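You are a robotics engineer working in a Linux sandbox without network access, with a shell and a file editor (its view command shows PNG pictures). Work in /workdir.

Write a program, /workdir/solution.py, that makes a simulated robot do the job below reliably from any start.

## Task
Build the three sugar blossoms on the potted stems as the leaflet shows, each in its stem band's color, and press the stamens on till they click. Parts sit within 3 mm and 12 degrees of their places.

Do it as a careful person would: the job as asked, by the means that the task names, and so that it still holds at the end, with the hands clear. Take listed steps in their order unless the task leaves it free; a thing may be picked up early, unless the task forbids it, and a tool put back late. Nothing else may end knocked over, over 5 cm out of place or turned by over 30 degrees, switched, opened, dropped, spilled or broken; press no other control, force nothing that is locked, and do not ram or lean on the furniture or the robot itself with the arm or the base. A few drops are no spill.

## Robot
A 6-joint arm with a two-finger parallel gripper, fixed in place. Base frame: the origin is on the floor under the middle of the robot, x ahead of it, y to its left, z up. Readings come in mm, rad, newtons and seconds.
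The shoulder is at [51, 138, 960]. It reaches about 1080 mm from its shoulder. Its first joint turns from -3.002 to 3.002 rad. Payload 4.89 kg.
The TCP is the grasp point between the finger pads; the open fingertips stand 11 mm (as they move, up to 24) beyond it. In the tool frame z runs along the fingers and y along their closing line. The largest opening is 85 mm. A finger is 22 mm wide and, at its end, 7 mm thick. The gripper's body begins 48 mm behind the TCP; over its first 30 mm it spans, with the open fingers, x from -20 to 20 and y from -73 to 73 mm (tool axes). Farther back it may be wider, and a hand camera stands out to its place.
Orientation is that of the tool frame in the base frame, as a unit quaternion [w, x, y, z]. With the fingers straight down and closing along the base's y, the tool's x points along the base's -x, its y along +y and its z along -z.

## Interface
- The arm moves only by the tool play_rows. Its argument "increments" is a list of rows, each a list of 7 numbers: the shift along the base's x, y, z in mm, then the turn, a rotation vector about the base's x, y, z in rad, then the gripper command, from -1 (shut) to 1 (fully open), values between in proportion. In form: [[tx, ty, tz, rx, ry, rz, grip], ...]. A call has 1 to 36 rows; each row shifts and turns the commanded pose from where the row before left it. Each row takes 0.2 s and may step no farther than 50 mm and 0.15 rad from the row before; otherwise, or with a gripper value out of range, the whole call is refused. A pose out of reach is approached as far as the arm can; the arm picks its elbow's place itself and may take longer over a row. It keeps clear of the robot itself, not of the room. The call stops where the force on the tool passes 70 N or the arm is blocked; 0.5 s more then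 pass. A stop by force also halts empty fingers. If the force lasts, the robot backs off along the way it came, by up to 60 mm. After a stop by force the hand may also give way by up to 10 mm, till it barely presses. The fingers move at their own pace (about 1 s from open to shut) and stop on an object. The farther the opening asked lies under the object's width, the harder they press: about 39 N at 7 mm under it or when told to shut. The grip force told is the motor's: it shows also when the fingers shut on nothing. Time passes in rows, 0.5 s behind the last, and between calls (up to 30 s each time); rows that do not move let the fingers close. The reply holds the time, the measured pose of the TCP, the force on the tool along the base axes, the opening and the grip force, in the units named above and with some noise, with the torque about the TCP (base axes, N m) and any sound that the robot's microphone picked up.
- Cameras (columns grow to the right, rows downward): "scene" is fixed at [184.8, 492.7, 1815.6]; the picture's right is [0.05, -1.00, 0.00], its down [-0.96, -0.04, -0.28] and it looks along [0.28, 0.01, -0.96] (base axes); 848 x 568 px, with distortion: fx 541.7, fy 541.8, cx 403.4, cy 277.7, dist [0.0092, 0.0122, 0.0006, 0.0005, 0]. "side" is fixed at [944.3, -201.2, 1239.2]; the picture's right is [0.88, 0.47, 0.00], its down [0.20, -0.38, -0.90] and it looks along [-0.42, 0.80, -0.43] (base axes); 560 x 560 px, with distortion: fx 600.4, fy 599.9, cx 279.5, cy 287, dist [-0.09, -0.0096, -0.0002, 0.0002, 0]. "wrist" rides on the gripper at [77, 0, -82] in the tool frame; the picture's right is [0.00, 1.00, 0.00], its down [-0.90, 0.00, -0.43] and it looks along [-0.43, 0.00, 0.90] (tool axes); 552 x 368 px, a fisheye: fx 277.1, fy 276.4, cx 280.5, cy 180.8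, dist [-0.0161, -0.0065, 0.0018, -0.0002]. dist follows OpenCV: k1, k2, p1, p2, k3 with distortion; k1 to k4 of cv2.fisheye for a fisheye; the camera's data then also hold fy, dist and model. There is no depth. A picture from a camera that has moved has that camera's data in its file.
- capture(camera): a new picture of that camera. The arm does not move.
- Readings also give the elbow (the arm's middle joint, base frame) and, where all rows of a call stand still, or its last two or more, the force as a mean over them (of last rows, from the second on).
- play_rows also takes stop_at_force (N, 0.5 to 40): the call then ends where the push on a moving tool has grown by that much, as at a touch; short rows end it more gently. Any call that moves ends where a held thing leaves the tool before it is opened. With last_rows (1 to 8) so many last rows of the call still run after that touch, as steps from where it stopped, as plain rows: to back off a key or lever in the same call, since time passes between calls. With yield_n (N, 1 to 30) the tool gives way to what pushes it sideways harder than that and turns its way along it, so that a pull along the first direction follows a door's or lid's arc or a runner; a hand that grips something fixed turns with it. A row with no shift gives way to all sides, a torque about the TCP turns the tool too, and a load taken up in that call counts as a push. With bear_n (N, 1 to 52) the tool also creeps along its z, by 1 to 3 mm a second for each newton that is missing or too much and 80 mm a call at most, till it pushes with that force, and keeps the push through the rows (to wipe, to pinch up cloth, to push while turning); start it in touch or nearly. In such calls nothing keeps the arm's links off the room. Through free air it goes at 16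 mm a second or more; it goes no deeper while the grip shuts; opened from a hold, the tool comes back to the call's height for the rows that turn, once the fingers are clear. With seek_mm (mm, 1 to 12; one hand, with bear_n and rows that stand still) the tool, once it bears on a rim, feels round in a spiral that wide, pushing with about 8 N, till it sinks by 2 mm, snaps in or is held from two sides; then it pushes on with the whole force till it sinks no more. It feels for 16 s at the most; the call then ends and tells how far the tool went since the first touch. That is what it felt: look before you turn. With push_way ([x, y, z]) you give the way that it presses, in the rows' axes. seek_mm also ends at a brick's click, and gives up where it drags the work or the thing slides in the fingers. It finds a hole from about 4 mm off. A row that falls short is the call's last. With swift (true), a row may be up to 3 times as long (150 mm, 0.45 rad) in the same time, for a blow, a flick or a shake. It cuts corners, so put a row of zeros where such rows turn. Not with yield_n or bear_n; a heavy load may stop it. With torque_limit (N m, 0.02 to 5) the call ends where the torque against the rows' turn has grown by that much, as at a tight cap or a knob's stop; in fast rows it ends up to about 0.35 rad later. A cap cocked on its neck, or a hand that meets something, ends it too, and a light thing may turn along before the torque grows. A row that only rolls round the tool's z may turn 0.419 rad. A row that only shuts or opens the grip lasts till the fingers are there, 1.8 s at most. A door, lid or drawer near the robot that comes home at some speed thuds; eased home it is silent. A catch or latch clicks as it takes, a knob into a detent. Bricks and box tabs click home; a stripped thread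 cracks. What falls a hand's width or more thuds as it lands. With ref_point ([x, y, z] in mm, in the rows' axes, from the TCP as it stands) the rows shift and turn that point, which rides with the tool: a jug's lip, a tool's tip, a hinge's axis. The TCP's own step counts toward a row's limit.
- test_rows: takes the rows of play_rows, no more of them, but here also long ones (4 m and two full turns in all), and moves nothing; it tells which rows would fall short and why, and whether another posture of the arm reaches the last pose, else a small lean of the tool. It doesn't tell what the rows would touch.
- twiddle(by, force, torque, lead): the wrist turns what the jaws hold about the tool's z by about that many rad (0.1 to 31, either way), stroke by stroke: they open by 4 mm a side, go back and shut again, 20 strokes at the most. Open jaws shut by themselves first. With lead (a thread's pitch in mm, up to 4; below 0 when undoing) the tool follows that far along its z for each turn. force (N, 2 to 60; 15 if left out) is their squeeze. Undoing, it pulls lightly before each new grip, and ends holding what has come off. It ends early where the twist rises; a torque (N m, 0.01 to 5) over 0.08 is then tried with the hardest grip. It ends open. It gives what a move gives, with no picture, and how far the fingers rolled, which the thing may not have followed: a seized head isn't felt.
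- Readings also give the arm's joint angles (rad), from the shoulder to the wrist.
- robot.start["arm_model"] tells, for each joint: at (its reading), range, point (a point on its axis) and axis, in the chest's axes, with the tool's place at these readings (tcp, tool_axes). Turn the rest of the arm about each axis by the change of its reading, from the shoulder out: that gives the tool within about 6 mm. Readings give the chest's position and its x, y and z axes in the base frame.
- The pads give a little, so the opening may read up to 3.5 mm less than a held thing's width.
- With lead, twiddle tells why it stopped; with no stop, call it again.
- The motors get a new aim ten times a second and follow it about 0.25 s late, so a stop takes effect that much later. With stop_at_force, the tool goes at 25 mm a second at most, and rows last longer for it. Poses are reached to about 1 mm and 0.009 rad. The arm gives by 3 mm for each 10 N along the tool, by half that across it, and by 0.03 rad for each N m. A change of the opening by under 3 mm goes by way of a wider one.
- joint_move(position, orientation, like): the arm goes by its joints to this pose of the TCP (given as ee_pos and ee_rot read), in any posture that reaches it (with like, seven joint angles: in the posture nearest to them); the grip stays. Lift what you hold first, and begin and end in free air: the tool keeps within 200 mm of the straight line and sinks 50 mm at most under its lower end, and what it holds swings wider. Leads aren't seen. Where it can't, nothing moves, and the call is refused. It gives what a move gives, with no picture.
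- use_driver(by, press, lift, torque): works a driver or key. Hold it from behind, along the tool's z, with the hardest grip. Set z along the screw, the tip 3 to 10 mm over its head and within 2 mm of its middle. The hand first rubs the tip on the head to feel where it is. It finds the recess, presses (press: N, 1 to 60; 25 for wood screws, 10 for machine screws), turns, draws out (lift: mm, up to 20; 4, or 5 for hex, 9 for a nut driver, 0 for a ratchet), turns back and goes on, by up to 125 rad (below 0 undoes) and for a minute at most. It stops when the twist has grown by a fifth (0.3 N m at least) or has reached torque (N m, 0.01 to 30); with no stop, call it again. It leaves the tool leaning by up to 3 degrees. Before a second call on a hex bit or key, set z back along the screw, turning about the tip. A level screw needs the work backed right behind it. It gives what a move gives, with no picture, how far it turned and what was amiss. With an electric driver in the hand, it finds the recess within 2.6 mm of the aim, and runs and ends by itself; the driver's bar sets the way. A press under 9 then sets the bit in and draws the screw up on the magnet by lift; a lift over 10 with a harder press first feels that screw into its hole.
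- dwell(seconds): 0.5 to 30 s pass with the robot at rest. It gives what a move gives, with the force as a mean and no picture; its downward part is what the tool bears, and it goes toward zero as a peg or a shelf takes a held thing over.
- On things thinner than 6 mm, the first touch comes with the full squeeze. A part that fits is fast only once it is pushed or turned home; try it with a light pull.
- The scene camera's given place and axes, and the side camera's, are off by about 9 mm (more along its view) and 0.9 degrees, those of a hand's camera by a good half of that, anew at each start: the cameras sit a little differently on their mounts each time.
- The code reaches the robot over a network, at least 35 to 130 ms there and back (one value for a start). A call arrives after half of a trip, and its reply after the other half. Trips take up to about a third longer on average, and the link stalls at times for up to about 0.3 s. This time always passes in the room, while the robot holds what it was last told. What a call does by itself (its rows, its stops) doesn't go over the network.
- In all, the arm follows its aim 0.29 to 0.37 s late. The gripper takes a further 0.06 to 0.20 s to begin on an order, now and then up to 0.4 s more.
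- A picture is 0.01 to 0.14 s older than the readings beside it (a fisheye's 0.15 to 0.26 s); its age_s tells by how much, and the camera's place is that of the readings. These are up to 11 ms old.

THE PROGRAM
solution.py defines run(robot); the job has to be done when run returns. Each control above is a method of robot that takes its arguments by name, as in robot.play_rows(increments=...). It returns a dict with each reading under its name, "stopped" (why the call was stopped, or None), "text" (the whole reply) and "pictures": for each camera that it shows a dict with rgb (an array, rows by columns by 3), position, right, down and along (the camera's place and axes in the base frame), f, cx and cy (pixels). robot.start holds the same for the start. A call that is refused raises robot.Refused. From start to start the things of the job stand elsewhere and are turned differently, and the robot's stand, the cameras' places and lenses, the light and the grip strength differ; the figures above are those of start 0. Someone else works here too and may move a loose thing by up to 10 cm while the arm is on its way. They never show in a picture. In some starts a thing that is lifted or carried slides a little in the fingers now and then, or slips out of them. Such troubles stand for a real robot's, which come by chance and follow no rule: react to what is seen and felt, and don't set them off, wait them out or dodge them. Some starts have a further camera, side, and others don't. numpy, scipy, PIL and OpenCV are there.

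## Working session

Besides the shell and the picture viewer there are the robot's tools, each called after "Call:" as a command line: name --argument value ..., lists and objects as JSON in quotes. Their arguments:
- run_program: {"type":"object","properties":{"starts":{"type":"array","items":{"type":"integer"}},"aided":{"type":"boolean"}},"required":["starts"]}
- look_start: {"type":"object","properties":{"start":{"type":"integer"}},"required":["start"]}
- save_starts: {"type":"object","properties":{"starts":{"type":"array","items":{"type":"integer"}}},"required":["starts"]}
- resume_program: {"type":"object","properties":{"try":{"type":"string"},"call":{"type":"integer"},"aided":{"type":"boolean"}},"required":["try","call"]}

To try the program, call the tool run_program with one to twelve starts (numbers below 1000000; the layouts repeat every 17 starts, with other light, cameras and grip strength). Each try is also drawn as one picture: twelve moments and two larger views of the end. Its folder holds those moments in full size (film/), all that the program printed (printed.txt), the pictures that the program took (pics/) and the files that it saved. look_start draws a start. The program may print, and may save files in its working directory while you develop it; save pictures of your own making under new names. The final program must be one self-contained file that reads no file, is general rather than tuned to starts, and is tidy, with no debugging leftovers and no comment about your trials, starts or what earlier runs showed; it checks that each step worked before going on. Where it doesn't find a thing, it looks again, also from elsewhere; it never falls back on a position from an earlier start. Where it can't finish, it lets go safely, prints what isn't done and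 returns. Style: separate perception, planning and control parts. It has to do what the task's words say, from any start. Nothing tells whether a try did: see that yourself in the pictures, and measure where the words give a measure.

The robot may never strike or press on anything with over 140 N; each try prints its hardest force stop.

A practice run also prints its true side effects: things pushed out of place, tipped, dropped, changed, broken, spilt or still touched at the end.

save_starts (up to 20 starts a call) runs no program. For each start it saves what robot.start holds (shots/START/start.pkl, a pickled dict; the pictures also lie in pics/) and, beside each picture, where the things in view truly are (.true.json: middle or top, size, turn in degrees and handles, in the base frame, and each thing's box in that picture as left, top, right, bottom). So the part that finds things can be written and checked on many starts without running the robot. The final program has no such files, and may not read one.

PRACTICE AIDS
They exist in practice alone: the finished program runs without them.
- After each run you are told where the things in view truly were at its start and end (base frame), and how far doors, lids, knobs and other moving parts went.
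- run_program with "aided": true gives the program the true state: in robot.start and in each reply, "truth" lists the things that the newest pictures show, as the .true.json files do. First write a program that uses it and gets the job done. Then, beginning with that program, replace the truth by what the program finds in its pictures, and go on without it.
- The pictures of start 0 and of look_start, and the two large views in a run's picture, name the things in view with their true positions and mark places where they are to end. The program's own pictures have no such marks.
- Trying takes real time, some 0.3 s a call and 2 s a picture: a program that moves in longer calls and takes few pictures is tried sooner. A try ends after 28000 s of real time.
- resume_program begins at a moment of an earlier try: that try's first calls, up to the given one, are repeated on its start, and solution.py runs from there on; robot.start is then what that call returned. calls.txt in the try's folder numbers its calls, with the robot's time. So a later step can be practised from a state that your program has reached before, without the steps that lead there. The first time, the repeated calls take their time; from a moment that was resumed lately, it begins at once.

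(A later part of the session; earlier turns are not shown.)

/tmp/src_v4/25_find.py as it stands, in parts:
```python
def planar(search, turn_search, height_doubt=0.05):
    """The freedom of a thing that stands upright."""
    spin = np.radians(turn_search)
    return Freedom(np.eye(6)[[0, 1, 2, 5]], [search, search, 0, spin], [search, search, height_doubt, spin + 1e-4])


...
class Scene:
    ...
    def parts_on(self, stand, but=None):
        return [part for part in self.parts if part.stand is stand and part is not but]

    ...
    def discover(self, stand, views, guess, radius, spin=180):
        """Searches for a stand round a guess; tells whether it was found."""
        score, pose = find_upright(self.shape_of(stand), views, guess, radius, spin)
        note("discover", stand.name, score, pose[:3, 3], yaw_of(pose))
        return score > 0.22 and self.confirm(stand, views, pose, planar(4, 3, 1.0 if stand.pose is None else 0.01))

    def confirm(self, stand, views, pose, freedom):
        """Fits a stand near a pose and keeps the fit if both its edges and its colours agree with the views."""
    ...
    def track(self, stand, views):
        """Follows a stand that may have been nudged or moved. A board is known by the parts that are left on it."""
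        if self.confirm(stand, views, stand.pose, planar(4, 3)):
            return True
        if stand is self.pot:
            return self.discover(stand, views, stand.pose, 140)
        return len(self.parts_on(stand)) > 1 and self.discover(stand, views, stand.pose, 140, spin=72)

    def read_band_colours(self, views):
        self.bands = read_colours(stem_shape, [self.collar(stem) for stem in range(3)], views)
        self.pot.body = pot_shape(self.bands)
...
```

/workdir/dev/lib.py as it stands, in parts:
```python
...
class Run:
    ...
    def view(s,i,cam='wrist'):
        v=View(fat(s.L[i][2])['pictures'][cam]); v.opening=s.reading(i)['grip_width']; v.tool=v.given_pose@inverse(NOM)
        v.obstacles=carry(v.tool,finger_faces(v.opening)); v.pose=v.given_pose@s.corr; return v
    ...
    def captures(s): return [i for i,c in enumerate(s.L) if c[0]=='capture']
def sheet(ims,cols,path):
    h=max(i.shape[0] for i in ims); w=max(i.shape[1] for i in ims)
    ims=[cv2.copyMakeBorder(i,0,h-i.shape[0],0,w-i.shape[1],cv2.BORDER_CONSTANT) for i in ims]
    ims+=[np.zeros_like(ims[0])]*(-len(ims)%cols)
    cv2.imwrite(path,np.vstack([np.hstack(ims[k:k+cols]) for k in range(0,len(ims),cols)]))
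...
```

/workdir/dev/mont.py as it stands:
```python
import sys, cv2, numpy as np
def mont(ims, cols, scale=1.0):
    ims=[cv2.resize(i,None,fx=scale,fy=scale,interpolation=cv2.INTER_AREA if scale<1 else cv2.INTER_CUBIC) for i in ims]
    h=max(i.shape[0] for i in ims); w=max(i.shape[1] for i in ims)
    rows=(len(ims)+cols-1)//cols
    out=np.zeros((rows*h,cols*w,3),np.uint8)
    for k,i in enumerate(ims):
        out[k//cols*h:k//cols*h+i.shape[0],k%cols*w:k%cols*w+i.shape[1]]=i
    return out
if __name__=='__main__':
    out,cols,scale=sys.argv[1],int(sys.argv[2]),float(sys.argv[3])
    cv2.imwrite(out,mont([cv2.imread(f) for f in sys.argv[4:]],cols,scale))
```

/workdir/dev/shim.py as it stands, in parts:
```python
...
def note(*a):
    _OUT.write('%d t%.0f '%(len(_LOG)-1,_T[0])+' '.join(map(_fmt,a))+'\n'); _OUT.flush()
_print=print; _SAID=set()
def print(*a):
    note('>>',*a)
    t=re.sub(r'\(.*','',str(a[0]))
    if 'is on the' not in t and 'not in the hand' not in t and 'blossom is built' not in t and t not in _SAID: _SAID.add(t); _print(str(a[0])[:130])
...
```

```bash
cd /workdir && for f in build.py shim.py story.py calls.py lib.py looselib.py x_inject.py planeval.py; do echo "#### $f"; cat dev/$f; done; ls runs | tail -30; ls /tmp/*.py
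```

```text
#### build.py
import glob,sys,re,ast
src=''.join(open(f).read() for f in sorted(glob.glob('/workdir/src/*.py')))
if 'final' in sys.argv:
    lines=src.split('\n'); drop=set()
    for n in ast.walk(ast.parse(src)):
        if isinstance(n,ast.Expr) and isinstance(n.value,ast.Call) and getattr(n.value.func,'id','')=='note': drop|=set(range(n.lineno-1,n.end_lineno))
    src='\n'.join(l for i,l in enumerate(lines) if i not in drop)
else: src+=open('/workdir/dev/shim.py').read()+''.join(open('/workdir/dev/%s.py'%a).read() for a in sys.argv[1:])
ast.parse(src); open('/workdir/solution.py','w').write(src); print(len(src.split('\n')),'lines')
#### shim.py


# ---- development logging ----
import pickle as _pk, time as _time
_LOG=[]; _OUT=open('notes.txt','w'); _T=[0.0]; _MAX=[1800]
def _fmt(a):
    if isinstance(a,np.ndarray): return np.array2string(a,precision=2,suppress_small=True,max_line_width=300)
    if isinstance(a,(float,np.floating)): return '%.2f'%a
    return str(a)
def note(*a):
    _OUT.write('%d t%.0f '%(len(_LOG)-1,_T[0])+' '.join(map(_fmt,a))+'\n'); _OUT.flush()
_print=print; _SAID=set()
def print(*a):
    note('>>',*a)
    t=re.sub(r'\(.*','',str(a[0]))
    if 'is on the' not in t and 'not in the hand' not in t and 'blossom is built' not in t and t not in _SAID: _SAID.add(t); _print(str(a[0])[:130])
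_SKIP=('time_s','ee_pos','ee_rot','wrist_force','moment','grip_width','gripper_force','joint angles','elbow','chest position','chest axes',"joints allow a turn about the tool's z of",'mean force','taken','stops so far')
def _slim(r):
    r=dict(r)
    if r.get('pictures'): r['pictures']={k:dict(p,rgb=cv2.imencode('.png',p['rgb'])[1]) for k,p in r['pictures'].items()}
    return r
class _Spy:
    def __init__(s,r): s.r=r; s.start=r.start; s.Refused=r.Refused; _LOG.append(('start',{},_slim(r.start)))
    def __getattr__(s,n):
        def f(**k):
            if len(_LOG)>_MAX[0]: raise KeyboardInterrupt
            r=getattr(s.r,n)(**k); _LOG.append((n,k,_slim(r))); _T[0]=r.get('time_s',_T[0])
            x=[l for l in r['text'].split('\n') if l.split(':')[0] not in _SKIP and l.strip()]
            if n!='capture' and x: note('!!',n,x,r.get('ee_pos'),r.get('grip_width'))
            return r
        return f
_run=run
def run(robot):
    t=_time.time()
    try: _run(_Spy(robot))
    except KeyboardInterrupt: _print('DEV ABORT')
    finally:
        _pk.dump(_LOG,open('log.pkl','wb')); _print('real %.0f s, cpu %.0f s, %d pictures'%(_time.time()-t,_time.process_time(),sum(c[0]=='capture' for c in _LOG)))
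#### story.py
import sys,re
# one line for each recovery in a run
for name in sys.argv[1:]:
    print('==',name); line=None
    for l in open(f'/workdir/runs/{name}/notes.txt'):
        m=re.match(r'(\d+) t\d+ (\S+) ?(.*)',l)
        if not m: continue
        n,k,r=m.groups(); s=None
        if k=='>>' and 'is on the' in r:
            if line: print(line+' OK@'+n)
            line=None; continue
        if k=='INJECT': s='DROP '+re.sub(r' \d+ \d+$','',r)
        elif k=='>>' and 'not in the hand' not in r and 'is built' not in r and 'Not done' not in r: s='<'+re.sub(r'^Trying again: |the |\(stopped in row \d+|; the commanded.*','',r)[:60]+'>'
        elif line is None: continue
        elif k=='loose':
            q=re.match(r'.*cover (\S+) edge (\S+) \[(.*?)\] (\S+)',r)
            if float(q[2])>0.09: s='fit(%s,%s z%.0f t%.0f)'%(q[2][1:],q[1][1:],float(q[3].split()[2])-750,float(q[4]))
        elif k=='pick':
            q=r.split(); s=('grip' if 'True' in r else 'pinch')+'(p%.0f w%.0f)'%(float(q[q.index('pitch')+1]),float(q[-2]))
        elif k=='gripped': s='=%.0f'%float(r.split()[0])
        elif k=='lay': q=r.split(); s='lay(p%.0f t%.0f)'%(float(q[q.index('pitch')+1]),float(q[q.index('tilt')+1]))
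        if s: line=(line or n)+' '+s
        if s and 'Left for' in s: print(line); line=None
    if line: print(line)
#### calls.py
import pickle,sys,numpy as np
L=pickle.load(open(f'/workdir/runs/{sys.argv[1]}/log.pkl','rb'))
for rng in sys.argv[2:]:
  a,b=map(int,rng.split('-'))
  for i in range(a,b+1):
    n,k,r=L[i]
    if n=='capture': continue
    rows=np.array(k['increments']); print(i,len(rows),rows[:,:3].sum(0).round(),'%.2f'%np.linalg.norm(rows[:,3:6],axis=1).sum(),'->',r['ee_pos'],np.degrees(r['joint angles'])[[0,1,3,4,5,6]].round(),r['wrist_force'],r['grip_width'],(r['stopped'] or '')[:60],[l[:160] for l in r['text'].split('\n') if 'out of reach' in l] or '')
  print()
#### lib.py
import glob,pickle,sys,time,json
sys.path.insert(0,'/workdir/dev')
for _f in sorted(glob.glob('/workdir/src/*.py')): exec(compile(open(_f).read(),_f,'exec'))
from mont import mont
np.set_printoptions(precision=2,suppress=True,linewidth=200)
def _fmt(a):
    if isinstance(a,np.ndarray): return np.array2string(a,precision=2,suppress_small=True,max_line_width=300)
    if isinstance(a,(float,np.floating)): return '%.2f'%a
    return str(a)
def note(*a): print(*map(_fmt,a))
NOM=make_pose((76.9,0.06,-81.6),turn("ZX",[90,-25.485]))
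def V(path,x=None):
    p=pickle.load(open(path,'rb')); v=View(p); v.opening=p.get('width',85); v.tool=v.given_pose@inverse(NOM); v.obstacles=carry(v.tool,finger_faces(v.opening))
    if x is not None: v.pose=v.given_pose@twisted(np.eye(4),x)
    return v
def draw(v,items,centre=None,half=60,zoom=4,obst=NO_FACES):
    c=v.project(np.array(centre if centre is not None else items[0][1][:3,3]+[0,0,5.]))
    x0,y0=np.round(c-half).astype(int)
    im=cv2.copyMakeBorder(v.rgb,300,300,300,300,cv2.BORDER_CONSTANT)[max(y0+300,0):y0+300+2*half,max(x0+300,0):x0+300+2*half]
    if im.shape[:2]!=(2*half,2*half): return np.zeros((2*half*zoom,2*half*zoom,3),np.uint8)
    im=(np.clip(im/max(np.percentile(im,99),20),0,1)**0.7*255).astype(np.uint8)[:,:,::-1]
    im=cv2.resize(im,None,fx=zoom,fy=zoom,interpolation=cv2.INTER_CUBIC)
    for sh,pose in items:
        pr=probe_edges(v,sh,pose,obst,3)
        if pr is None: continue
        votes,off=edge_match(pr,np.zeros(len(pr.points)),0.7)
        for p,w in zip(pr.pixels,votes):
            q=((p-[x0,y0]+.5)*zoom-.5)*16
            cv2.circle(im,(int(q[0]),int(q[1])),14,(0,int(255*min(1,w*2.5)),255),-1,cv2.LINE_AA,4)
    return im
def fat(r):
    r=dict(r)
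    if r.get('pictures'): r['pictures']={k:dict(p,rgb=cv2.imdecode(p['rgb'],1)) for k,p in r['pictures'].items()}
    return r
import re as _re
class Run:
    def __init__(s,name):
        s.L=pickle.load(open(f'/workdir/runs/{name}/log.pkl','rb')); s.notes=open(f'/workdir/runs/{name}/notes.txt').read()
        m=_re.findall(r'mount \[(.*?)\]',s.notes); s.corr=twisted(np.eye(4),np.array(m[-1].split(),float)/[1,1,1,1e3,1e3,1e3]) if m else np.eye(4)
    def reading(s,i): return next(r for n,k,r in s.L[i::-1] if n!='capture')
    def view(s,i,cam='wrist'):
        v=View(fat(s.L[i][2])['pictures'][cam]); v.opening=s.reading(i)['grip_width']; v.tool=v.given_pose@inverse(NOM)
        v.obstacles=carry(v.tool,finger_faces(v.opening)); v.pose=v.given_pose@s.corr; return v
    def on_tool(s,i):
        v=s.view(i); return v.placed(NOM@s.corr,finger_faces(v.opening))
    def truth(s,i): return s.L[i][2].get('truth',[])
    def captures(s): return [i for i,c in enumerate(s.L) if c[0]=='capture']
def sheet(ims,cols,path):
    h=max(i.shape[0] for i in ims); w=max(i.shape[1] for i in ims)
    ims=[cv2.copyMakeBorder(i,0,h-i.shape[0],0,w-i.shape[1],cv2.BORDER_CONSTANT) for i in ims]
    ims+=[np.zeros_like(ims[0])]*(-len(ims)%cols)
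    cv2.imwrite(path,np.vstack([np.hstack(ims[k:k+cols]) for k in range(0,len(ims),cols)]))
def true_scene(i):
    s=pickle.load(open(f'/workdir/shots/{i}/start.pkl','rb')); R=Reach(s)
    t=json.load(open(glob.glob(f'/workdir/shots/{i}/pics/*scene.true.json')[0])); t=t if isinstance(t,list) else t['things']
    sc=Scene(); pot=t[0]; sc.pot.pose=upright((*pot['centre'][:2],750),pot['yaw'])@upright((0,3.5,0))@upright((0,-3.5,0))
    lv=[x for x in t if x['name']=='leaf pair']; lr=[x for x in t if x['name'].startswith('large')]
    for b,xs in zip(sc.boards,(lv,lr)):
        b.pose=upright((*np.mean([x['centre'] for x in xs],axis=0)[:2],750),xs[0]['yaw'])@upright((0,-42,0))
    sc.bands=PETAL_COLOURS
    return sc,R
KINDS={'leaf pair':LEAVES,'calyx':CALYX,'large petal ring':LARGE_RING,'small petal ring':SMALL_RING,'stamen':STAMEN}
CENTRE={LEAVES:(0,0,3),CALYX:(0,1.35,6),LARGE_RING:(0,0.75,7),SMALL_RING:(0,-0.35,7),STAMEN:(0,0,9)}
#### looselib.py
exec(open('/workdir/dev/lib.py').read())
D=pickle.load(open('/workdir/dev/drops.pkl','rb')); K={k.name:k for k in STEPS}; _runs={}
def getrun(n):
    if n not in _runs: _runs.clear(); _runs[n]=Run(n); R=_runs[n]; R.cast=np.array(_re.findall(r'cast \[(.*?)\]',R.notes)[-1].split(),float)
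    return _runs[n]
def vws(R,a,b):
    vs=[R.view(i) for i in R.captures() if a<=i<b]
    for v in vs: v.cast=R.cast
    return vs
def known_at(R,a,b,c=None):
    out={}
    for i in [i for i in R.captures() if a<=i<b]:
        for t in R.truth(i):
            if t['name'] in KINDS and (c is None or np.linalg.norm(t['centre']-c)>5): out[t['name'],tuple(np.round(np.array(t['centre'])/8))]=t
    res=[]
    for t in out.values():
        k=KINDS[t['name']]; T=make_pose(t['centre'],turn('ZY',[t['yaw'],t['tilt']]))@upright(-np.array(CENTRE[k],float))
        for col in (['green'] if k in(LEAVES,CALYX) else ['yellow'] if k is STAMEN else PETAL_COLOURS): res.append((col,carry(T,part_solid(k))))
    return res
#### x_inject.py
_INJ=dict(armed=False,rng=None,seen=set())
_lift=Hand.lift
def _lift2(self,h):
    _lift(self,h)
    if _INJ['rng'] is None: _INJ['rng']=np.random.default_rng(int(abs(self.arm.reading['ee_pos'][0])*10))
    if id(self.part) not in _INJ['seen']:
        _INJ['seen'].add(id(self.part)); _INJ['armed']=_INJ['rng'].random()<(0.35 if self.part.kind is LEAVES else 0.6); _INJ['name']=str(self.part)
Hand.lift=_lift2
_ga=_Spy.__getattr__
def _ga2(s,n):
    f=_ga(s,n)
    def g(**k):
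        if n=='play_rows' and _INJ['armed']:
            rows=np.array(k['increments']); rng=_INJ['rng']
            if np.linalg.norm(rows[:,:2].sum(0))>60 or rng.random()<0.35:
                _INJ['armed']=False; i=int(rng.choice([0,0,1,2,rng.integers(len(rows))])); i=min(i,len(rows)-1)
                rows=np.r_[rows,[[0]*6+[rows[-1,6]]]*2][:36]
                rows[i:,6]=np.minimum(rows[i:,6]+10/42.5,1); k=dict(k,increments=rows.tolist()); note('INJECT',_INJ['name'],i,len(rows))
        return f(**k)
    return g
_Spy.__getattr__=_ga2
_print0=_print
def print(*a):
    note('>>',*a)
    if 'is on the' not in str(a[0]) and 'not in the hand' not in str(a[0]): _print0(*a)
#### planeval.py
exec(open('/workdir/dev/lib.py').read())
costs=[]
def note(*a): costs.append(a[1])
def play(sc,R,order=(0,2,1)):
    P=Planner(sc,R); out=[]; rng=np.random.default_rng(1)
    for kind in STEPS:
        for stem in order:
            c=[p for p in sc.parts if p.kind is kind and p.stand is not sc.pot]; part=c[rng.integers(len(c))]
            g=P.choose_grip(part,stem)
            if g is None: out.append('%s%d:NONE'%(kind.name[:2],stem)); part.put(sc.pot,sc.seat(kind,stem)); continue
            pitch=np.degrees(np.arcsin(np.clip(-g[2,0],-1,1)))
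            part.local=None; _,sp,rise=P.choose_placing(part,stem,inverse(g)); lean=np.degrees(np.arcsin(g[2,1]))
            part.put(sc.pot,sc.seat(kind,stem)@upright((0,0,0),sp))
            if abs(pitch)>1 or costs[-1]>3 or rise>3: out.append('%s%d:p%.0f c%.0f'%(kind.name[:2],stem,pitch,costs[-1])+(' r%.0f'%rise if rise>1 else '')+(' l%.0f'%lean if abs(lean)>1 else ''))
    return out
def leaflet(sc,back=110):
    y=yaw_of(sc.boards[0].pose); T=upright(sc.pot.pose[:3,3]+back*heading(y+90),y)@make_pose(axes=turn('x',60))
    sc.leaflet=carry(T,grid((-210,0,0),(210,300,0),10))
if __name__=='__main__':
  for i in range(17):
    sc,R=true_scene(i); leaflet(sc); t=time.time(); o=play(sc,R); print(i,'%.0fs'%(time.time()-t),' | '.join(o))
012_start2
012_start5
012_start6
012_start9
013_start0
013_start11
013_start3
013_start4
013_start7
013_start8
014_start0
014_start3
014_start7
014_start9
015_start102
015_start103
015_start104
015_start105
015_start106
015_start107
015_start108
015_start109
016_start1
016_start10
016_start12
016_start13
016_start15
016_start2
016_start5
016_start6
/tmp/a.py
/tmp/b1.py
/tmp/c.py
/tmp/c1.py
/tmp/c2.py
/tmp/c3.py
/tmp/cloud.py
/tmp/d1.py
/tmp/d2.py
/tmp/g1.py
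/tmp/g2.py
/tmp/h2.py
/tmp/h3.py
/tmp/h4.py
/tmp/heldset.py
/tmp/k.py
/tmp/l.py
/tmp/l1.py
/tmp/lib3.py
/tmp/p2.py
/tmp/pe3.py
/tmp/s1.py
/tmp/st.py
/tmp/t.py
```

```bash
cd /workdir && python dev/story.py 016_start1 016_start2 016_start5 016_start6 016_start10 016_start12 016_start13 016_start15; ls runs/016_start2; tail -20 runs/016_start2/printed.txt
```

```text
== 016_start1
122 DROP green calyx fit(.42,.71 z30 t1) grip(p-0 w26) =26 OK@177
249 DROP purple large ring fit(.50,.91 z16 t27) grip(p20 w55) =55 OK@309
348 DROP pink large ring fit(.27,.42 z31 t64) fit(.31,.67 z31 t64) grip(p46 w55) =55 OK@415
428 DROP purple small ring fit(.46,.77 z15 t1) grip(p-1 w40) =40 OK@486
529 DROP pink small ring
== 016_start2
37 DROP green leaf pair fit(.55,.89 z4 t16) pinch(p10 w71) =64 fit(.56,.80 z4 t14) <Left for now: fingers cannot get at green leaf pair.>
109 DROP green leaf pair fit(.44,.65 z11 t1) grip(p1 w74) =74 OK@163
173 DROP green leaf pair fit(.49,.63 z11 t1) grip(p1 w74) =74 OK@231
231 <Left for now: fingers cannot get at green leaf pair.>
241 DROP green calyx fit(.32,.45 z14 t179) pinch(p-40 w14) =14 lay(p30 t111) fit(.40,.53 z5 t180) pinch(p20 w14) =14 lay(p-60 t100) fit(.18,.20 z8 t64) pinch(p-60 w27) =28 lay(p6 t2) fit(.40,.59 z5 t1) grip(p0 w26) =26 OK@407
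417 DROP green calyx fit(.22,.42 z17 t59) pinch(p-40 w27) =27 lay(p18 t0) fit(.41,.70 z5 t0) grip(p0 w26) =26 OK@504
514 DROP white large ring fit(.49,.93 z31 t1) grip(p1 w55) =54 OK@568
607 DROP white small ring fit(.33,.73 z8 t149) <Left for now: fingers cannot get at white small ring.>
688 DROP pink small ring fit(.37,.81 z31 t1) grip(p-1 w40) =40 OK@743
743 <Left for now: fingers cannot get at white small ring.>
== 016_start5
163 DROP green calyx fit(.31,.72 z17 t60) pinch(p-10 w27) =27 lay(p30 t20) fit(.49,.81 z5 t1) grip(p1 w26) =26 OK@254
294 DROP purple large ring fit(.55,.71 z16 t12) grip(p27 w55) =55 OK@345
384 DROP pink large ring fit(.44,.82 z31 t0) grip(p6 w55) =54 OK@439
449 DROP purple small ring fit(.45,.81 z15 t1) grip(p19 w40) =40 OK@505
515 DROP white small ring fit(.55,.94 z16 t0) grip(p0 w40) =41 OK@574
588 DROP pink small ring
== 016_start6
33 DROP green leaf pair fit(.55,.85 z11 t179) pinch(p-0 w19) =21 lay(p-60 t120) <a move was hindered : held thing left tool> fit(.63,.87 z11 t179) pinch(p30 w11) =12 lay(p-72 t78) fit(.64,.80 z4 t16) pinch(p10 w74) =74 lay(p24 t6) fit(.64,.78 z3 t1) grip(p1 w74) =74 OK@201
273 DROP green calyx fit(.48,.89 z31 t1) grip(p7 w26) =26 OK@331
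342 DROP green calyx fit(.48,.42 z15 t180) pinch(p10 w14) =14 lay(p-48 t122) fit(.38,.48 z5 t179) pinch(p30 w14) =13 lay(p-42 t108) fit(.38,.77 z8 t61) pinch(p-30 w27) =28 lay(p-66 t25) fit(.50,.89 z6 t2) grip(p14 w26) =26 OK@506
514 <green calyx is not where it was.> fit(.36,.81 z18 t51) grip(p-13 w26) =26 OK@565
611 DROP white large ring fit(.50,.92 z16 t8) grip(p10 w55) =55 OK@662
666 <pink large ring is not where it was.> fit(.48,.78 z17 t25) grip(p-19 w55) =55 DROP pink large ring fit(.49,.71 z18 t24) grip(p-24 w55) =55 OK@753
768 DROP purple small ring fit(.38,.57 z16 t179) pinch(p30 w41) =40 fit(.37,.57 z16 t179) pinch(p20 w10) =0 <fingers missed purple small ring.> fit(.36,.53 z16 t180) pinch(p30 w41) =41 fit(.36,.46 z16 t179) pinch(p30 w41) =41 lay(p-60 t89) fit(.49,.82 z7 t2) grip(p1 w40) =40 OK@953
964 <fingers missed white small ring.> fit(.28,.63 z30 t90) pinch(p0 w43) =42 lay(p-54 t36) DROP white small ring fit(.57,.58 z8 t1) pinch(p30 w41) =41 lay(p30 t1) fit(.57,.90 z7 t1) grip(p13 w40) =40 OK@1069
1109 DROP yellow stamen fit(.46,.86 z35 t0) grip(p0 w13) =13 OK@1172
1183 DROP yellow stamen fit(.55,.82 z35 t0) grip(p12 w13) =13 OK@1248
1258 DROP yellow stamen
== 016_start10
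64 DROP green leaf pair fit(.55,.71 z28 t0) grip(p-6 w74) =74 <a move was hindered : held thing left tool> fit(.60,.77 z6 t14) pinch(p20 w21) =20 lay(p30 t5) fit(.57,.53 z3 t1) grip(p1 w74) =74 OK@182
223 DROP green calyx fit(.35,.52 z15 t0) grip(p12 w26) =26 OK@279
290 DROP green calyx fit(.21,.38 z8 t65) pinch(p30 w27) =27 lay(p30 t65) fit(.23,.47 z8 t64) pinch(p-20 w27) =28 lay(p-72 t12) fit(.50,.78 z6 t1) grip(p1 w26) =26 OK@452
463 DROP green calyx fit(.46,.76 z31 t1) grip(p-1 w26) =26 OK@521
532 DROP purple large ring fit(.13,.30 z20 t148) pinch(p30 w56) =56 lay(p-60 t59) fit(.37,.76 z6 t180) pinch(p30 w55) =55 lay(p-72 t78) fit(.47,.86 z7 t0) grip(p0 w55) =54 OK@677
681 <white large ring is not where it was.> fit(.10,.50 z35 t104) fit(.11,.42 z40 t103) pinch(p30 w57) =53 lay(p-54 t19) DROP white large ring fit(.60,.91 z7 t9) grip(p-3 w55) =54 fit(.23,.50 z16 t23) fit(.19,.51 z34 t87) fit(.19,.38 z-15 t66) grip(p-17 w55) =54 OK@883
894 DROP pink large ring fit(.47,.78 z17 t18) grip(p-14 w55) =54 OK@950
954 <purple small ring is not where it was.> fit(.36,.77 z17 t39) grip(p-20 w40) =40 DROP purple small ring <Left for now: purple small ring was not found.>
1230 DROP white small ring fit(.67,.81 z7 t0) grip(p0 w40) =40 OK@1286
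== 016_start12
36 DROP green leaf pair fit(.59,.75 z13 t0) grip(p0 w74) =74 OK@92
191 DROP green calyx fit(.49,.75 z16 t180) pinch(p20 w14) =13 lay(p-54 t106) fit(.34,.62 z9 t64) pinch(p0 w27) =27 lay(p-60 t5) fit(.52,.79 z7 t1) grip(p12 w26) =26 OK@318
356 DROP purple large ring fit(.34,.63 z27 t49) pinch(p-0 w57) =56 fit(.49,.78 z18 t25) grip(p-1 w55) =55 OK@448
458 DROP white large ring fit(.49,.90 z19 t26) grip(p-2 w55) =54 OK@515
525 DROP pink large ring fit(.49,.84 z33 t0) grip(p-0 w55) =54 OK@582
593 DROP purple small ring fit(.56,.95 z33 t1) grip(p-1 w40) =40 OK@650
661 DROP white small ring fit(.38,.33 z7 t1) pinch(p10 w42) =42 lay(p6 t3) fit(.58,.79 z8 t1) grip(p13 w40) =40 OK@747
757 DROP pink small ring
== 016_start13
214 DROP purple large ring fit(.10,.18 z24 t86) <Left for now: purple large ring was not found.>
373 <white large ring is not where it was.> fit(.38,.92 z24 t162) pinch(p30 w54) =54 lay(p-66 t69) DROP white large ring fit(.34,.90 z21 t168) pinch(p30 w57) =57 lay(p-66 t71) fit(.46,.69 z6 t2) grip(p14 w55) =55 OK@486
496 DROP pink large ring fit(.44,.86 z31 t0) grip(p0 w55) =54 OK@556
617 DROP purple small ring fit(.48,.79 z31 t1) grip(p-1 w40) =40 OK@673
685 DROP white small ring fit(.45,.92 z15 t0) grip(p12 w40) =40 OK@740
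750 DROP pink small ring
== 016_start15
120 DROP green calyx <Left for now: green calyx was not found.>
249 DROP green calyx fit(.41,.76 z31 t1) grip(p1 w26) =26 OK@304
403 <Left for now: green calyx was not found.>
412 DROP white large ring fit(.55,.94 z31 t1) grip(p1 w55) =54 OK@467
477 DROP pink large ring fit(.51,.81 z31 t0) grip(p0 w55) =55 OK@532
598 DROP yellow stamen fit(.43,.95 z17 t0) grip(p0 w13) =13 OK@678
687 DROP yellow stamen fit(.35,.84 z7 t90) pinch(p-50 w11) =12 lay(p30 t10) fit(.30,.85 z8 t0) grip(p0 w13) =13 OK@780
calls.txt
film
film.png
log.pkl
notes.txt
pics
printed.txt
solution.py
Left for now: the fingers cannot get at the green leaf pair.
Left for now: the fingers cannot get at the green leaf pair.
Left for now: the fingers cannot get at the white small ring.
Left for now: the fingers cannot get at the white small ring.
Not done on the purple stem: leaf pair, calyx, large ring, small ring, stamen.
The pink blossom is built.
Not done on the white stem: small ring, stamen.
real 1265 s, cpu 166 s, 231 pictures
```

```bash
cd /workdir && python - <<'E'
import re
p='src/25_find.py'; s=open(p).read()
old='''        if self.confirm(stand, views, stand.pose, planar(4, 3)):
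            return True
        if stand is self.pot:
            return self.discover(stand, views, stand.pose, 140)
        return len(self.parts_on(stand)) > 1 and self.discover(stand, views, stand.pose, 140, spin=72)
'''
new='''        if stand is self.pot:
            return self.confirm(stand, views, stand.pose, planar(4, 3)) or self.discover(stand, views, stand.pose, 140)
        left = len(self.parts_on(stand))
        return (left > 0 and self.confirm(stand, views, stand.pose, planar(4, 3))
                or left > 1 and self.discover(stand, views, stand.pose, 140, spin=72))
'''
assert old in s; open(p,'w').write(s.replace(old,new))
p='dev/shim.py'; s=open(p).read()
s=s.replace("""    except KeyboardInterrupt: _print('DEV ABORT')
""","""    except KeyboardInterrupt: _print('DEV ABORT')
    except Exception:
        import traceback; _t=traceback.format_exc(); note(_t); _print('CRASH',_t[-400:])
""")
open(p,'w').write(s)
E
grep -n -v "confirm\|candidate\|probe\|held\|stays\|spindle" runs/016_start2/notes.txt | sed -n 1,40p | cut -c1-220; ls runs/016_start2/film runs/016_start2/pics | head -30
```

```text
1:0 t0 spot 0.82 [530.85 690.1  750.  ]
2:16 t28 mount [ 0.31  0.6   8.52  0.2   4.83 -2.09]
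3:16 t28 cast [ 0.05 -0.06] 1504
4:16 t28 discover pot 0.67 [534.85 682.1  750.  ] 130.00
6:16 t28 discover board of greens 0.71 [637.35 391.6  750.  ] -34.00
8:16 t28 discover board of petals 0.85 [260.35 786.1  750.  ] -40.00
12:24 t45 bands ('purple', 'pink', 'white') ['purple', 'white', 'pink', 'pink', 'purple', 'white']
13:24 t45 grip cost 2.27
14:24 t45 pick green leaf pair True yaw -33.84 pitch 0.00 rel 0.00 74.00 85.00
16:28 t54 part green leaf pair edge 0.47 225.20 colour 0.75 1.00 moved [0.35 0.59 0.81] -0.10 [0.47 0.2  0.12 0.1  0.1  0.1  0.1  0.12 0.31]
17:34 t62 gripped 73.70 12.30 [-0.09 -0.07  0.06] [-0.45  0.66  0.54]
19:37 t65 INJECT green leaf pair 25 29
20:38 t72 !! play_rows ['heard: thud'] [438.1, 712.5, 1008.9] 78.80
21:41 t74 >> Trying again: the green leaf pair is not in the hand.
23:45 t77 part green leaf pair edge 0.10 240.06 colour 0.13 1.00 moved [-0.08 -1.01 -0.11] -4.08 [0.09 0.09 0.09 0.09 0.09 0.1  0.09 0.09 0.1 ]
30:64 t130 loose green leaf pair cover 0.89 edge 0.55 [407.49 784.23 753.81] 15.67 [(20, 0.82), (20, 0.8), (20, 0.77), (20, 0.75), (20, 0.73)]
31:64 t130 grip cost inf
32:64 t130 pinch cost 3.32 713
33:64 t130 pick green leaf pair False yaw 46.42 pitch 10.00 rel 25.54 71.07 81.92
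34:71 t160 gripped 63.80 4.70 [ 0.82 -2.63  8.38] [ 0.7  -0.74  4.34]
36:72 t161 >> Trying again: the green leaf pair is not in the hand.
38:77 t166 part green leaf pair edge 0.13 226.51 colour 0.10 1.00 moved [-0.43 -0.3  -0.63] 10.51 [0.13 0.13 0.1  0.11 0.11 0.11 0.11 0.12 0.11]
45:96 t216 loose green leaf pair cover 0.80 edge 0.56 [410.46 784.01 753.74] 13.56 [(10, 0.8), (10, 0.78), (10, 0.75), (10, 0.74), (10, 0.73)]
46:96 t216 grip cost inf
47:96 t216 pinch cost inf 793
48:96 t216 >> Left for now: the fingers cannot get at the green leaf pair.
49:96 t216 grip cost 2.37
50:96 t216 pick green leaf pair True yaw -33.76 pitch 0.00 rel 0.00 74.00 85.00
52:101 t237 part green leaf pair edge 0.45 226.33 colour 0.78 1.00 moved [0.41 0.38 1.14] 0.10 [0.45 0.31 0.1  0.1  0.09 0.1  0.1  0.09 0.18]
53:106 t244 gripped 73.60 12.30 [-0.03  0.08  0.37] [-0.37 -0.03  0.18]
55:109 t247 INJECT green leaf pair 1 29
56:110 t254 !! play_rows ['heard: thud'] [536.1, 596.2, 1008.0] 78.70
57:113 t256 >> Trying again: the green leaf pair is not in the hand.
59:117 t259 part green leaf pair edge 0.14 212.83 colour 0.18 1.00 moved [ 0.6  -0.83 -0.57] 88.40 [0.13 0.13 0.12 0.12 0.14 0.14 0.12 0.12 0.13]
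66:136 t314 loose green leaf pair cover 0.65 edge 0.44 [654.31 436.83 761.47] 0.97 [(0, 0.64), (0, 0.63), (0, 0.62), (0, 0.61), (170, 0.48)]
67:136 t314 grip cost 10.10
68:136 t314 pick green leaf pair True yaw -23.21 pitch 0.91 rel 0.00 74.00 85.00
69:142 t341 gripped 73.90 12.60 [-0.69 -0.71  2.56] [-0.07  0.17  1.21]
80:156 t363 lead [0. 0. 0.] Placing(cost=np.float64(1.3012559353710984), spin=np.float64(180.0), rise=np.float64(0.8))
81:157 t367 lowered [-0.17  0.45  0.29] [ 0.59 -0.07  0.02] None
runs/016_start2/film:
00_0s.png
01_57s.png
02_97s.png
03_184s.png
04_306s.png
05_424s.png
06_659s.png
07_861s.png
08_1061s.png
09_1311s.png
10_1533s.png
11_1827s.png

runs/016_start2/pics:
000_scene.json
000_scene.png
000_side.json
000_side.png
000_wrist.json
000_wrist.png
002_wrist.json
002_wrist.png
005_wrist.json
005_wrist.png
007_wrist.json
007_wrist.png
010_wrist.json
010_wrist.png
012_wrist.json
```

```bash
cd /workdir && cat /tmp/g1.py /tmp/s1.py; cat dev/dropset.py dev/x_drops.py
```

```text
exec(open('/workdir/dev/looselib.py').read())
exec(open('/workdir/dev/planeval.py').read().split('def leaflet')[1].join(['def leaflet','']).split('if __name__')[0])
F={r[0]:r for i in (0,1) for r in pickle.load(open('/tmp/loose%d.pkl'%i,'rb'))}
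last={}
def note(*a): last[a[0]]=a[1:]
def scene_for(d):
    R=getrun(d['run']); sc,Re=true_scene(int(d['run'].split('start')[1])); leaflet(sc)
    T=[t for i in R.captures() if d['n0']<=i<d['n2'] for t in R.truth(i) if t['name'] in KINDS]
    keep=[]
    for p in sc.parts:   # parts still on their pins or on the pot
        if any(KINDS[t['name']] is p.kind and np.linalg.norm(t['centre']-carry(p.pose,CENTRE[p.kind]))<6 for t in T): keep.append(p)
        elif STEPS.index(p.kind)>STEPS.index(K[d['kind']]): keep.append(p)
    for k in STEPS[:STEPS.index(K[d['kind']])]:
        for st in range(3): keep.append(Part(k,'green',sc.pot,inverse(sc.pot.pose)@sc.seat(k,st)))
    sc.parts=keep; return sc,Re
if __name__=='__main__':
  for j,d in enumerate(D):
    if j%2!=int(sys.argv[1]) or F[j][1] is None or d['c'][2]>900: continue
    sc,Re=scene_for(d); part=Part(K[d['kind']],d['colour'],None,F[j][1]); sc.parts.append(part); P=Planner(sc,Re); t=time.time()
    g=P.choose_grip(part,j%3); o='%d %s tilt %.0f z%.0f '%(j,d['kind'],tilt_of(part.pose),d['c'][2]-750)
    if g is not None: print(o,'grip c%.1f pitch %.0f rel %.0f %.1fs'%(last['grip cost'][0],tool_pitch(part.pose@g),180-tilt_of(g),time.time()-t)); continue
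    t1=time.time(); r=P.choose_pinch(part)
    if r is None: print(o,'NONE',last['pinch cost']); continue
    pi,op=r; held=inverse(pi.tool)@part.pose; t2=time.time(); lay=P.choose_laying(part,held,pi.width)
    print(o,'PINCH c%.1f n%d pitch %.0f w%.0f o%.0f'%(*last['pinch cost'],tool_pitch(pi.tool),pi.width,op),'NOLAY' if lay is None else 'lay c%.1f pitch %.0f tilt %.0f fall %.0f'%(last['laying cost'][0],tool_pitch(lay),tilt_of(lay@held),carry(lay@held,part_solid(part.kind))[:,2].min()-750),'%.0f %.0f %.0fs'%(t1-t,t2-t1,time.time()-t2))
exec(open('/workdir/dev/looselib.py').read())
cand=[]
def note(*a): cand.append(a)
out=[]
for j,d in enumerate(D):
    if (j*2)//len(D)!=int(sys.argv[1]) or j in (28,51,62): continue
    R=getrun(d['run']); sc,_=true_scene(int(d['run'].split('start')[1])); sc.parts=[]
    part=Part(K[d['kind']],d['colour'],None,None); t=time.time()
    first=R.captures()[8]
    if getattr(R,'first',None) is None:
        v=vws(R,0,first); R.leaflet=sc.leaflet=find_leaflet(v,match_views(v)); R.first=v,known_at(R,0,first)+sc.coloured()
    sc.leaflet=R.leaflet; pot=sc.coloured(); cand.clear()
    mid=np.r_[(d['a']+d['b'])/2,750]
    P=spot_loose(part,(vws(R,d['n0'],d['n1']),known_at(R,d['n0'],d['n1'],d['c'])+pot),R.first,sc.resting_places(mid,np.linalg.norm(d['a']-d['b'])/2+130))
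    e=[np.linalg.norm((p-d['c'])*[1,1,.5]) for p in P]; k=next((i for i,x in enumerate(e) if x<0.6*radius_of(part.kind)+6),None)
    if k!=0 or cand[0][2]<0.3: print(j,d['colour'],d['kind'],d['tilt'],d['c'][2]-750,'rank',k,[(round(float(c[2]),2),(c[3]-d['c']).round().tolist()) for c in cand][:3])
    if k is None: continue
    vs=vws(R,d['n1'],d['n2']); kn=known_at(R,d['n1'],d['n2'],d['c'])+pot
    s,pose=fit_loose(part,vs,kn,NO_FACES,P[k]); c=cand[-1]; err=c[6]-d['c']
    if np.linalg.norm(err)>2.6 or abs(c[7]-d['tilt'])>7 or s<0.45: print('  fit',j,d['kind'],d['tilt'],'-> %.0f score %.2f'%(c[7],s),err.round(1))
    # wrong things: another kind of the same colour at the same place, and nothing
    other={LEAVES:CALYX,CALYX:LEAVES,LARGE_RING:SMALL_RING,SMALL_RING:LARGE_RING}.get(part.kind)
    s2=fit_loose(Part(other,d['colour'],None,None),vs,kn,NO_FACES,P[k])[0] if other else 0
    s3=fit_loose(part,vs,known_at(R,d['n1'],d['n2'])+pot,NO_FACES,P[k]+[45,0,0])[0]
    out.append((d['kind'],s,s2,s3))
for k in K: print(k,*[np.sort([o[i] for o in out if o[0]==k]) for i in (1,2,3)])
import glob,re,pickle,numpy as np,collections
out=[]
for f in sorted(glob.glob('/workdir/runs/013_*/notes.txt')):
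    for l in open(f):
        if 'setback' in l or 'unseen' in l or 'Trying' in l: print(f.split('/')[3],l.strip()[:120])
        m=re.search(r'DROP (\w+) ([a-z ]+) (\d+) \[(.*?)\] (\S+) (\d+) (\d+) (\d+) (\d+) from \[(.*?)\] to \[(.*?)\]',l)
        if m:
            a=lambda s:np.array(s.split(),float)
            out.append(dict(run=f.split('/')[3],colour=m[1],kind=m[2],k=int(m[3]),c=a(m[4]),yaw=float(m[5]),tilt=int(m[6]),n0=int(m[7]),n1=int(m[8]),n2=int(m[9]),a=a(m[10]),b=a(m[11])))
pickle.dump(out,open('/workdir/dev/drops.pkl','wb'))
by=collections.defaultdict(list)
for d in out:
    t=np.clip((d['c'][:2]-d['a'])@(d['b']-d['a'])/np.sum((d['b']-d['a'])**2),0,1); off=np.linalg.norm(d['c'][:2]-d['a']-t*(d['b']-d['a']))
    by[d['kind']].append('%d@%d'%(d['tilt'],d['c'][2]-750)+('(off %d)'%off if off>35 else ''))
for k,v in by.items(): print(k,sorted(v,key=lambda s:int(s.split('@')[0])))

def _build(self):
    self.lookout.survey(); arm=self.arm; sc=self.scene; lk=self.lookout
    rng=np.random.default_rng(int(abs(arm.reading['ee_pos'][0])*10))
    for kind,stem in itertools.product(STEPS,STEM_ORDER):
        band=sc.bands[stem]
        part=next(p for p in sc.parts if p.kind is kind and p.stand in sc.boards and p.colour in (band,'green','yellow'))
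        if stem==0 and kind is not STAMEN and kind is not SMALL_RING:
            self.mount(part,stem); continue
        try:
            self.pick(part,stem); arm.rise(); start=arm.goal
            sp=self.planner.choose_placing(part,stem,self.held).spin
            end=at_height(sc.seat(kind,stem)@upright((0,0,0),sp)@inverse(self.held),TRANSIT_HEIGHT)
            poses=[arm.aim]+[shifted(p,arm.bias) for p in arm.reach.path(start,end,FAST)]
            tw=list(map(twist_between,poses,poses[1:]))+[np.zeros(6)]*3; k=int(rng.choice([0,0,1,2,rng.integers(len(tw)),rng.integers(len(tw))]))
            g=arm.grip; arm.ask_opening(arm.opening+5)
            arm.reading=arm.robot.play_rows(increments=[[*map(float,np.clip(t,-.149,.149)*[0,0,0,1,1,1]+t*[1,1,1,0,0,0]),g if i<k else arm.grip] for i,t in enumerate(tw)]); arm.aim=arm.reported
            self.hold(None,None); arm.ask_opening(85); arm.play([],rest=8)
            mid=np.r_[(start[:2,3]+end[:2,3])/2,750]; n0=len(_LOG)
            lk.look_round(mid,[(-60,10),(0,0),(60,10),(0,-20)],380)
            nm={'large ring':'large petal ring','small ring':'small petal ring'}.get(kind.name,kind.name)
            T=[t for c in _LOG[n0:] if c[0]=='capture' for t in c[2]['truth'] if t['name']==nm]
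            known=[p.pose[:3,3] for p in sc.parts if p.kind is kind and p.local is not None]
            T=[t for t in T if all(np.linalg.norm(np.array(t['centre'])-q)>16 for q in known)]
            if not T: note('DROP',part,k,'unseen',n0); continue
            t=T[-1]; c=np.array(t['centre']); n1=len(_LOG)
            part.put(None,upright(c-6*UP,t['yaw'])); out=bearing(c-arm.reach.shoulder)
            for yaw in (-70,0,70):
                tool=self.planner.close_up(c,out+yaw) if c[2]>700 else None
                if tool is not None: lk.look(tool)
            note('DROP',part,k,c,t['yaw'],t['tilt'],n0,n1,len(_LOG),'from',start[:2,3],'to',end[:2,3])
        except Setback as s:
            note('setback',s); self.hold(None,None); part.stand=part.local=None
Job.build=_build
```

```bash
cd /workdir && cat > /tmp/v1.py <<'E'
exec(open('/workdir/dev/lib.py').read())
R=Run('016_start2')
c=R.captures()
sel=[i for i in c if 54<=i<=64][-3:]+[i for i in c if 86<=i<=96][-2:]
print([l for l in R.notes.split('\n') if 'white small ring' in l and ('loose' in l or 'Left' in l)])
sel+=[i for i in c if 600<=i<=650][-4:]
print(sel)
ims=[np.clip(R.view(i).rgb[:,:,::-1]*1.3,0,255).astype(np.uint8) for i in sel]
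sheet(ims,3,'/tmp/v1.png')
E
python /tmp/v1.py
```

```text
['634 t1489 loose white small ring cover 0.60 edge 0.03 [212.51 340.08 743.33] 68.59 [(70, 0.07), (50, 0.05), (130, 0.05), (50, 0.04), (170, 0.04)]', '646 t1533 loose white small ring cover 0.54 edge 0.02 [184.72 371.79 734.65] 50.66 [(50, 0.05), (40, 0.05), (30, 0.05), (120, 0.04), (170, 0.04)]', '658 t1574 loose white small ring cover 0.70 edge 0.03 [215.35 383.41 771.25] 111.35 [(150, 0.05), (20, 0.05), (10, 0.05), (60, 0.05), (110, 0.05)]', '670 t1618 loose white small ring cover 0.64 edge 0.03 [179.33 361.01 738.06] 59.89 [(50, 0.06), (60, 0.06), (50, 0.05), (40, 0.05), (120, 0.04)]', '679 t1637 loose white small ring cover 0.73 edge 0.33 [ 465.93 1052.56  757.62] 148.79 [(150, 0.55), (160, 0.36), (20, 0.3), (10, 0.3), (20, 0.27)]', '679 t1637 >> Left for now: the fingers cannot get at the white small ring.', '743 t1766 >> Left for now: the fingers cannot get at the white small ring.']
[56, 60, 64, 92, 96, 638, 642, 646, 650]
```

View /tmp/v1.png

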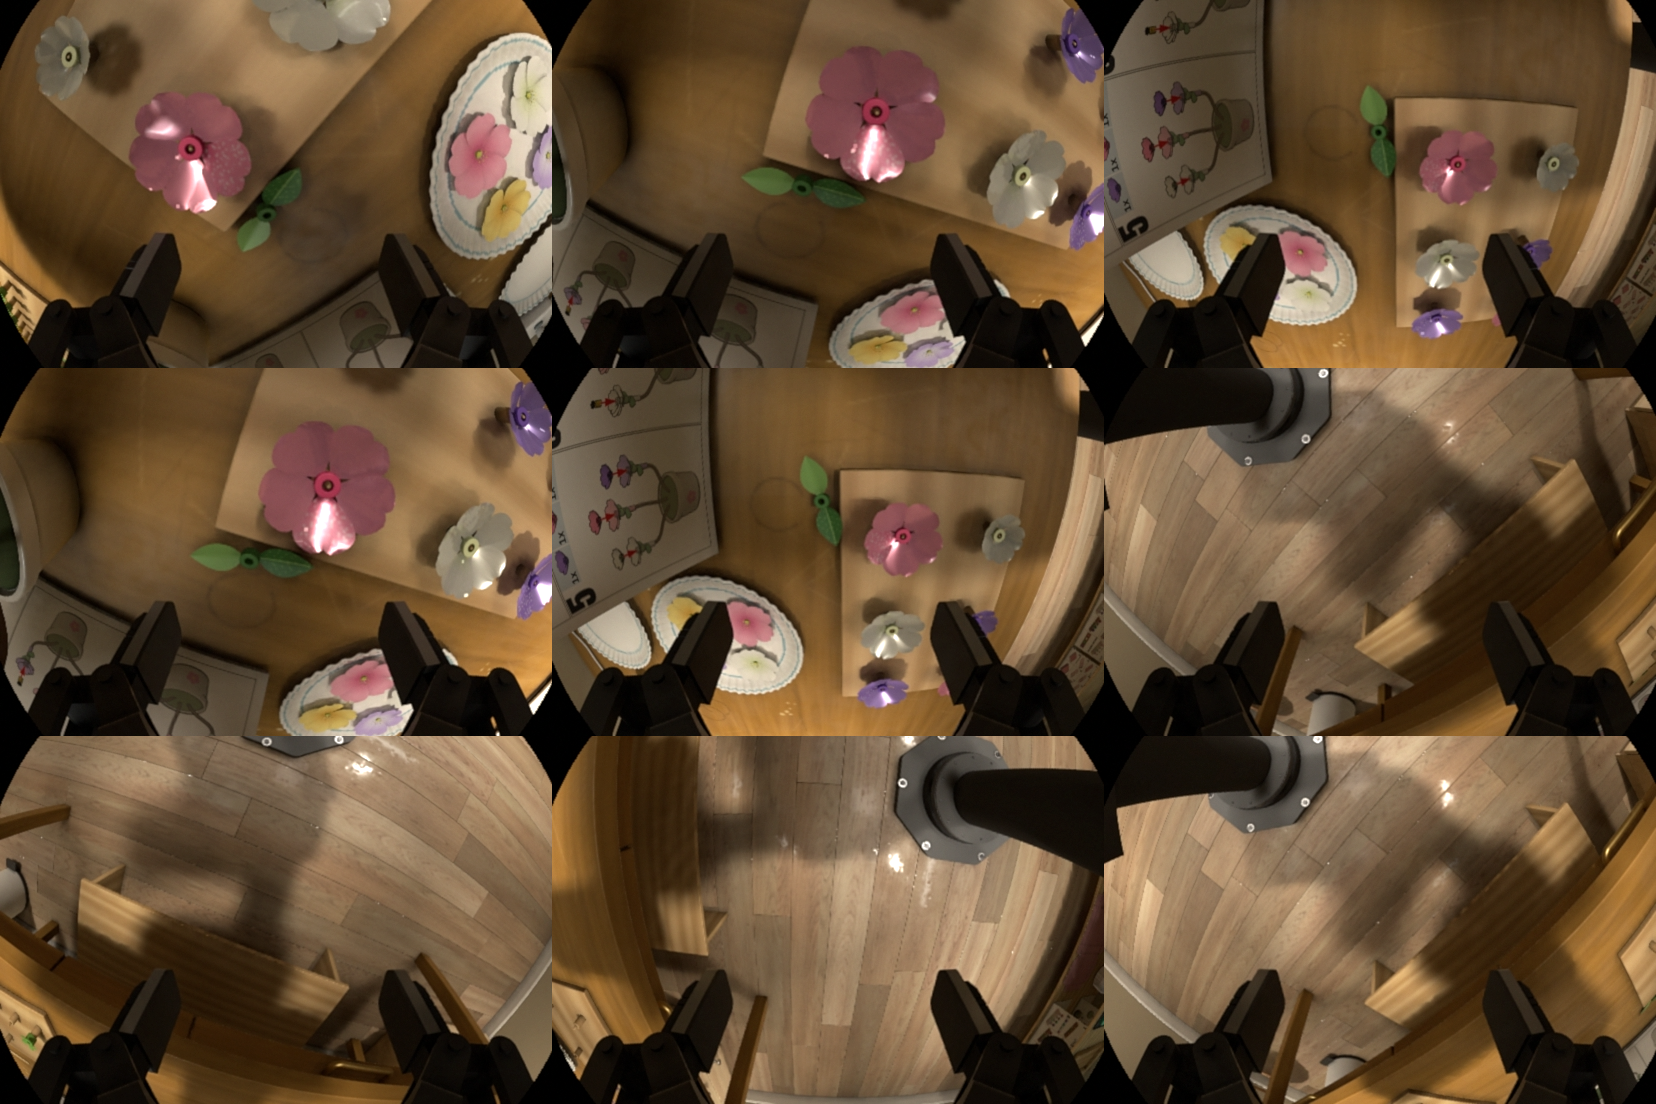

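```bash
cd /workdir && ls runs; grep -h -H "has moved\|not where it was\|not to be seen" runs/*/notes.txt | grep -v "^runs/016" | cut -c1-160 | head -30; grep -l "held thing left\|not in the hand" runs/*/notes.txt
```

```text
002_start0
003_start0
004_start0
005_start0
006_start0
007_start0
008_start6
009_start4
010_start0
011_start1
011_start2
011_start3
011_start4
011_start5
011_start6
011_start7
011_start8
012_start1
012_start10
012_start11
012_start12
012_start13
012_start14
012_start15
012_start16
012_start2
012_start5
012_start6
012_start9
013_start0
013_start11
013_start3
013_start4
013_start7
013_start8
014_start0
014_start3
014_start7
014_start9
015_start102
015_start103
015_start104
015_start105
015_start106
015_start107
015_start108
015_start109
016_start1
016_start10
016_start12
016_start13
016_start15
016_start2
016_start5
016_start6
runs/011_start2/notes.txt:258 t380 >> Trying again: the pot is not to be seen.
runs/011_start2/notes.txt:266 t391 >> Trying again: the pot is not to be seen.
runs/011_start2/notes.txt:274 t402 >> Trying again: the pot is not to be seen.
runs/011_start2/notes.txt:282 t412 >> Trying again: the pot is not to be seen.
runs/013_start3/notes.txt:281 t477 setback the pink large ring is not where it was
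runs/013_start7/notes.txt:271 t467 setback the pink large ring is not where it was
runs/013_start8/notes.txt:280 t491 setback the pink large ring is not where it was
runs/014_start0/notes.txt:157 t255 >> Trying again: the green leaf pair is not where it was.
runs/014_start0/notes.txt:755 t1333 >> Trying again: the pink large ring is not where it was.
runs/014_start0/notes.txt:1019 t1905 >> Trying again: the board of petals is not to be seen.
runs/014_start0/notes.txt:1025 t1913 >> Trying again: the board of petals is not to be seen.
runs/014_start0/notes.txt:1031 t1920 >> Trying again: the board of petals is not to be seen.
runs/014_start0/notes.txt:1037 t1928 >> Trying again: the board of petals is not to be seen.
runs/014_start0/notes.txt:1043 t1936 >> Trying again: the board of petals is not to be seen.
runs/014_start0/notes.txt:1049 t1944 >> Trying again: the board of petals is not to be seen.
runs/014_start0/notes.txt:1055 t1951 >> Trying again: the board of petals is not to be seen.
runs/014_start0/notes.txt:1061 t1959 >> Trying again: the board of petals is not to be seen.
runs/014_start0/notes.txt:1067 t1967 >> Trying again: the board of petals is not to be seen.
runs/014_start0/notes.txt:1073 t1974 >> Trying again: the board of petals is not to be seen.
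runs/014_start0/notes.txt:1079 t1982 >> Trying again: the board of petals is not to be seen.
runs/014_start0/notes.txt:1085 t1990 >> Trying again: the board of petals is not to be seen.
runs/014_start0/notes.txt:1091 t1998 >> Trying again: the board of petals is not to be seen.
runs/014_start0/notes.txt:1097 t2005 >> Trying again: the board of petals is not to be seen.
runs/014_start0/notes.txt:1103 t2013 >> Trying again: the board of petals is not to be seen.
runs/014_start0/notes.txt:1109 t2021 >> Trying again: the board of petals is not to be seen.
runs/014_start0/notes.txt:1115 t2028 >> Trying again: the board of petals is not to be seen.
runs/014_start0/notes.txt:1121 t2036 >> Trying again: the board of petals is not to be seen.
runs/014_start0/notes.txt:1127 t2044 >> Trying again: the board of petals is not to be seen.
runs/014_start0/notes.txt:1133 t2052 >> Trying again: the board of petals is not to be seen.
runs/014_start0/notes.txt:1139 t2060 >> Trying again: the board of petals is not to be seen.
runs/011_start2/notes.txt
runs/012_start13/notes.txt
runs/012_start9/notes.txt
runs/014_start0/notes.txt
runs/014_start3/notes.txt
runs/014_start7/notes.txt
runs/014_start9/notes.txt
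runs/016_start1/notes.txt
runs/016_start10/notes.txt
runs/016_start12/notes.txt
runs/016_start13/notes.txt
runs/016_start15/notes.txt
runs/016_start2/notes.txt
runs/016_start5/notes.txt
runs/016_start6/notes.txt
```

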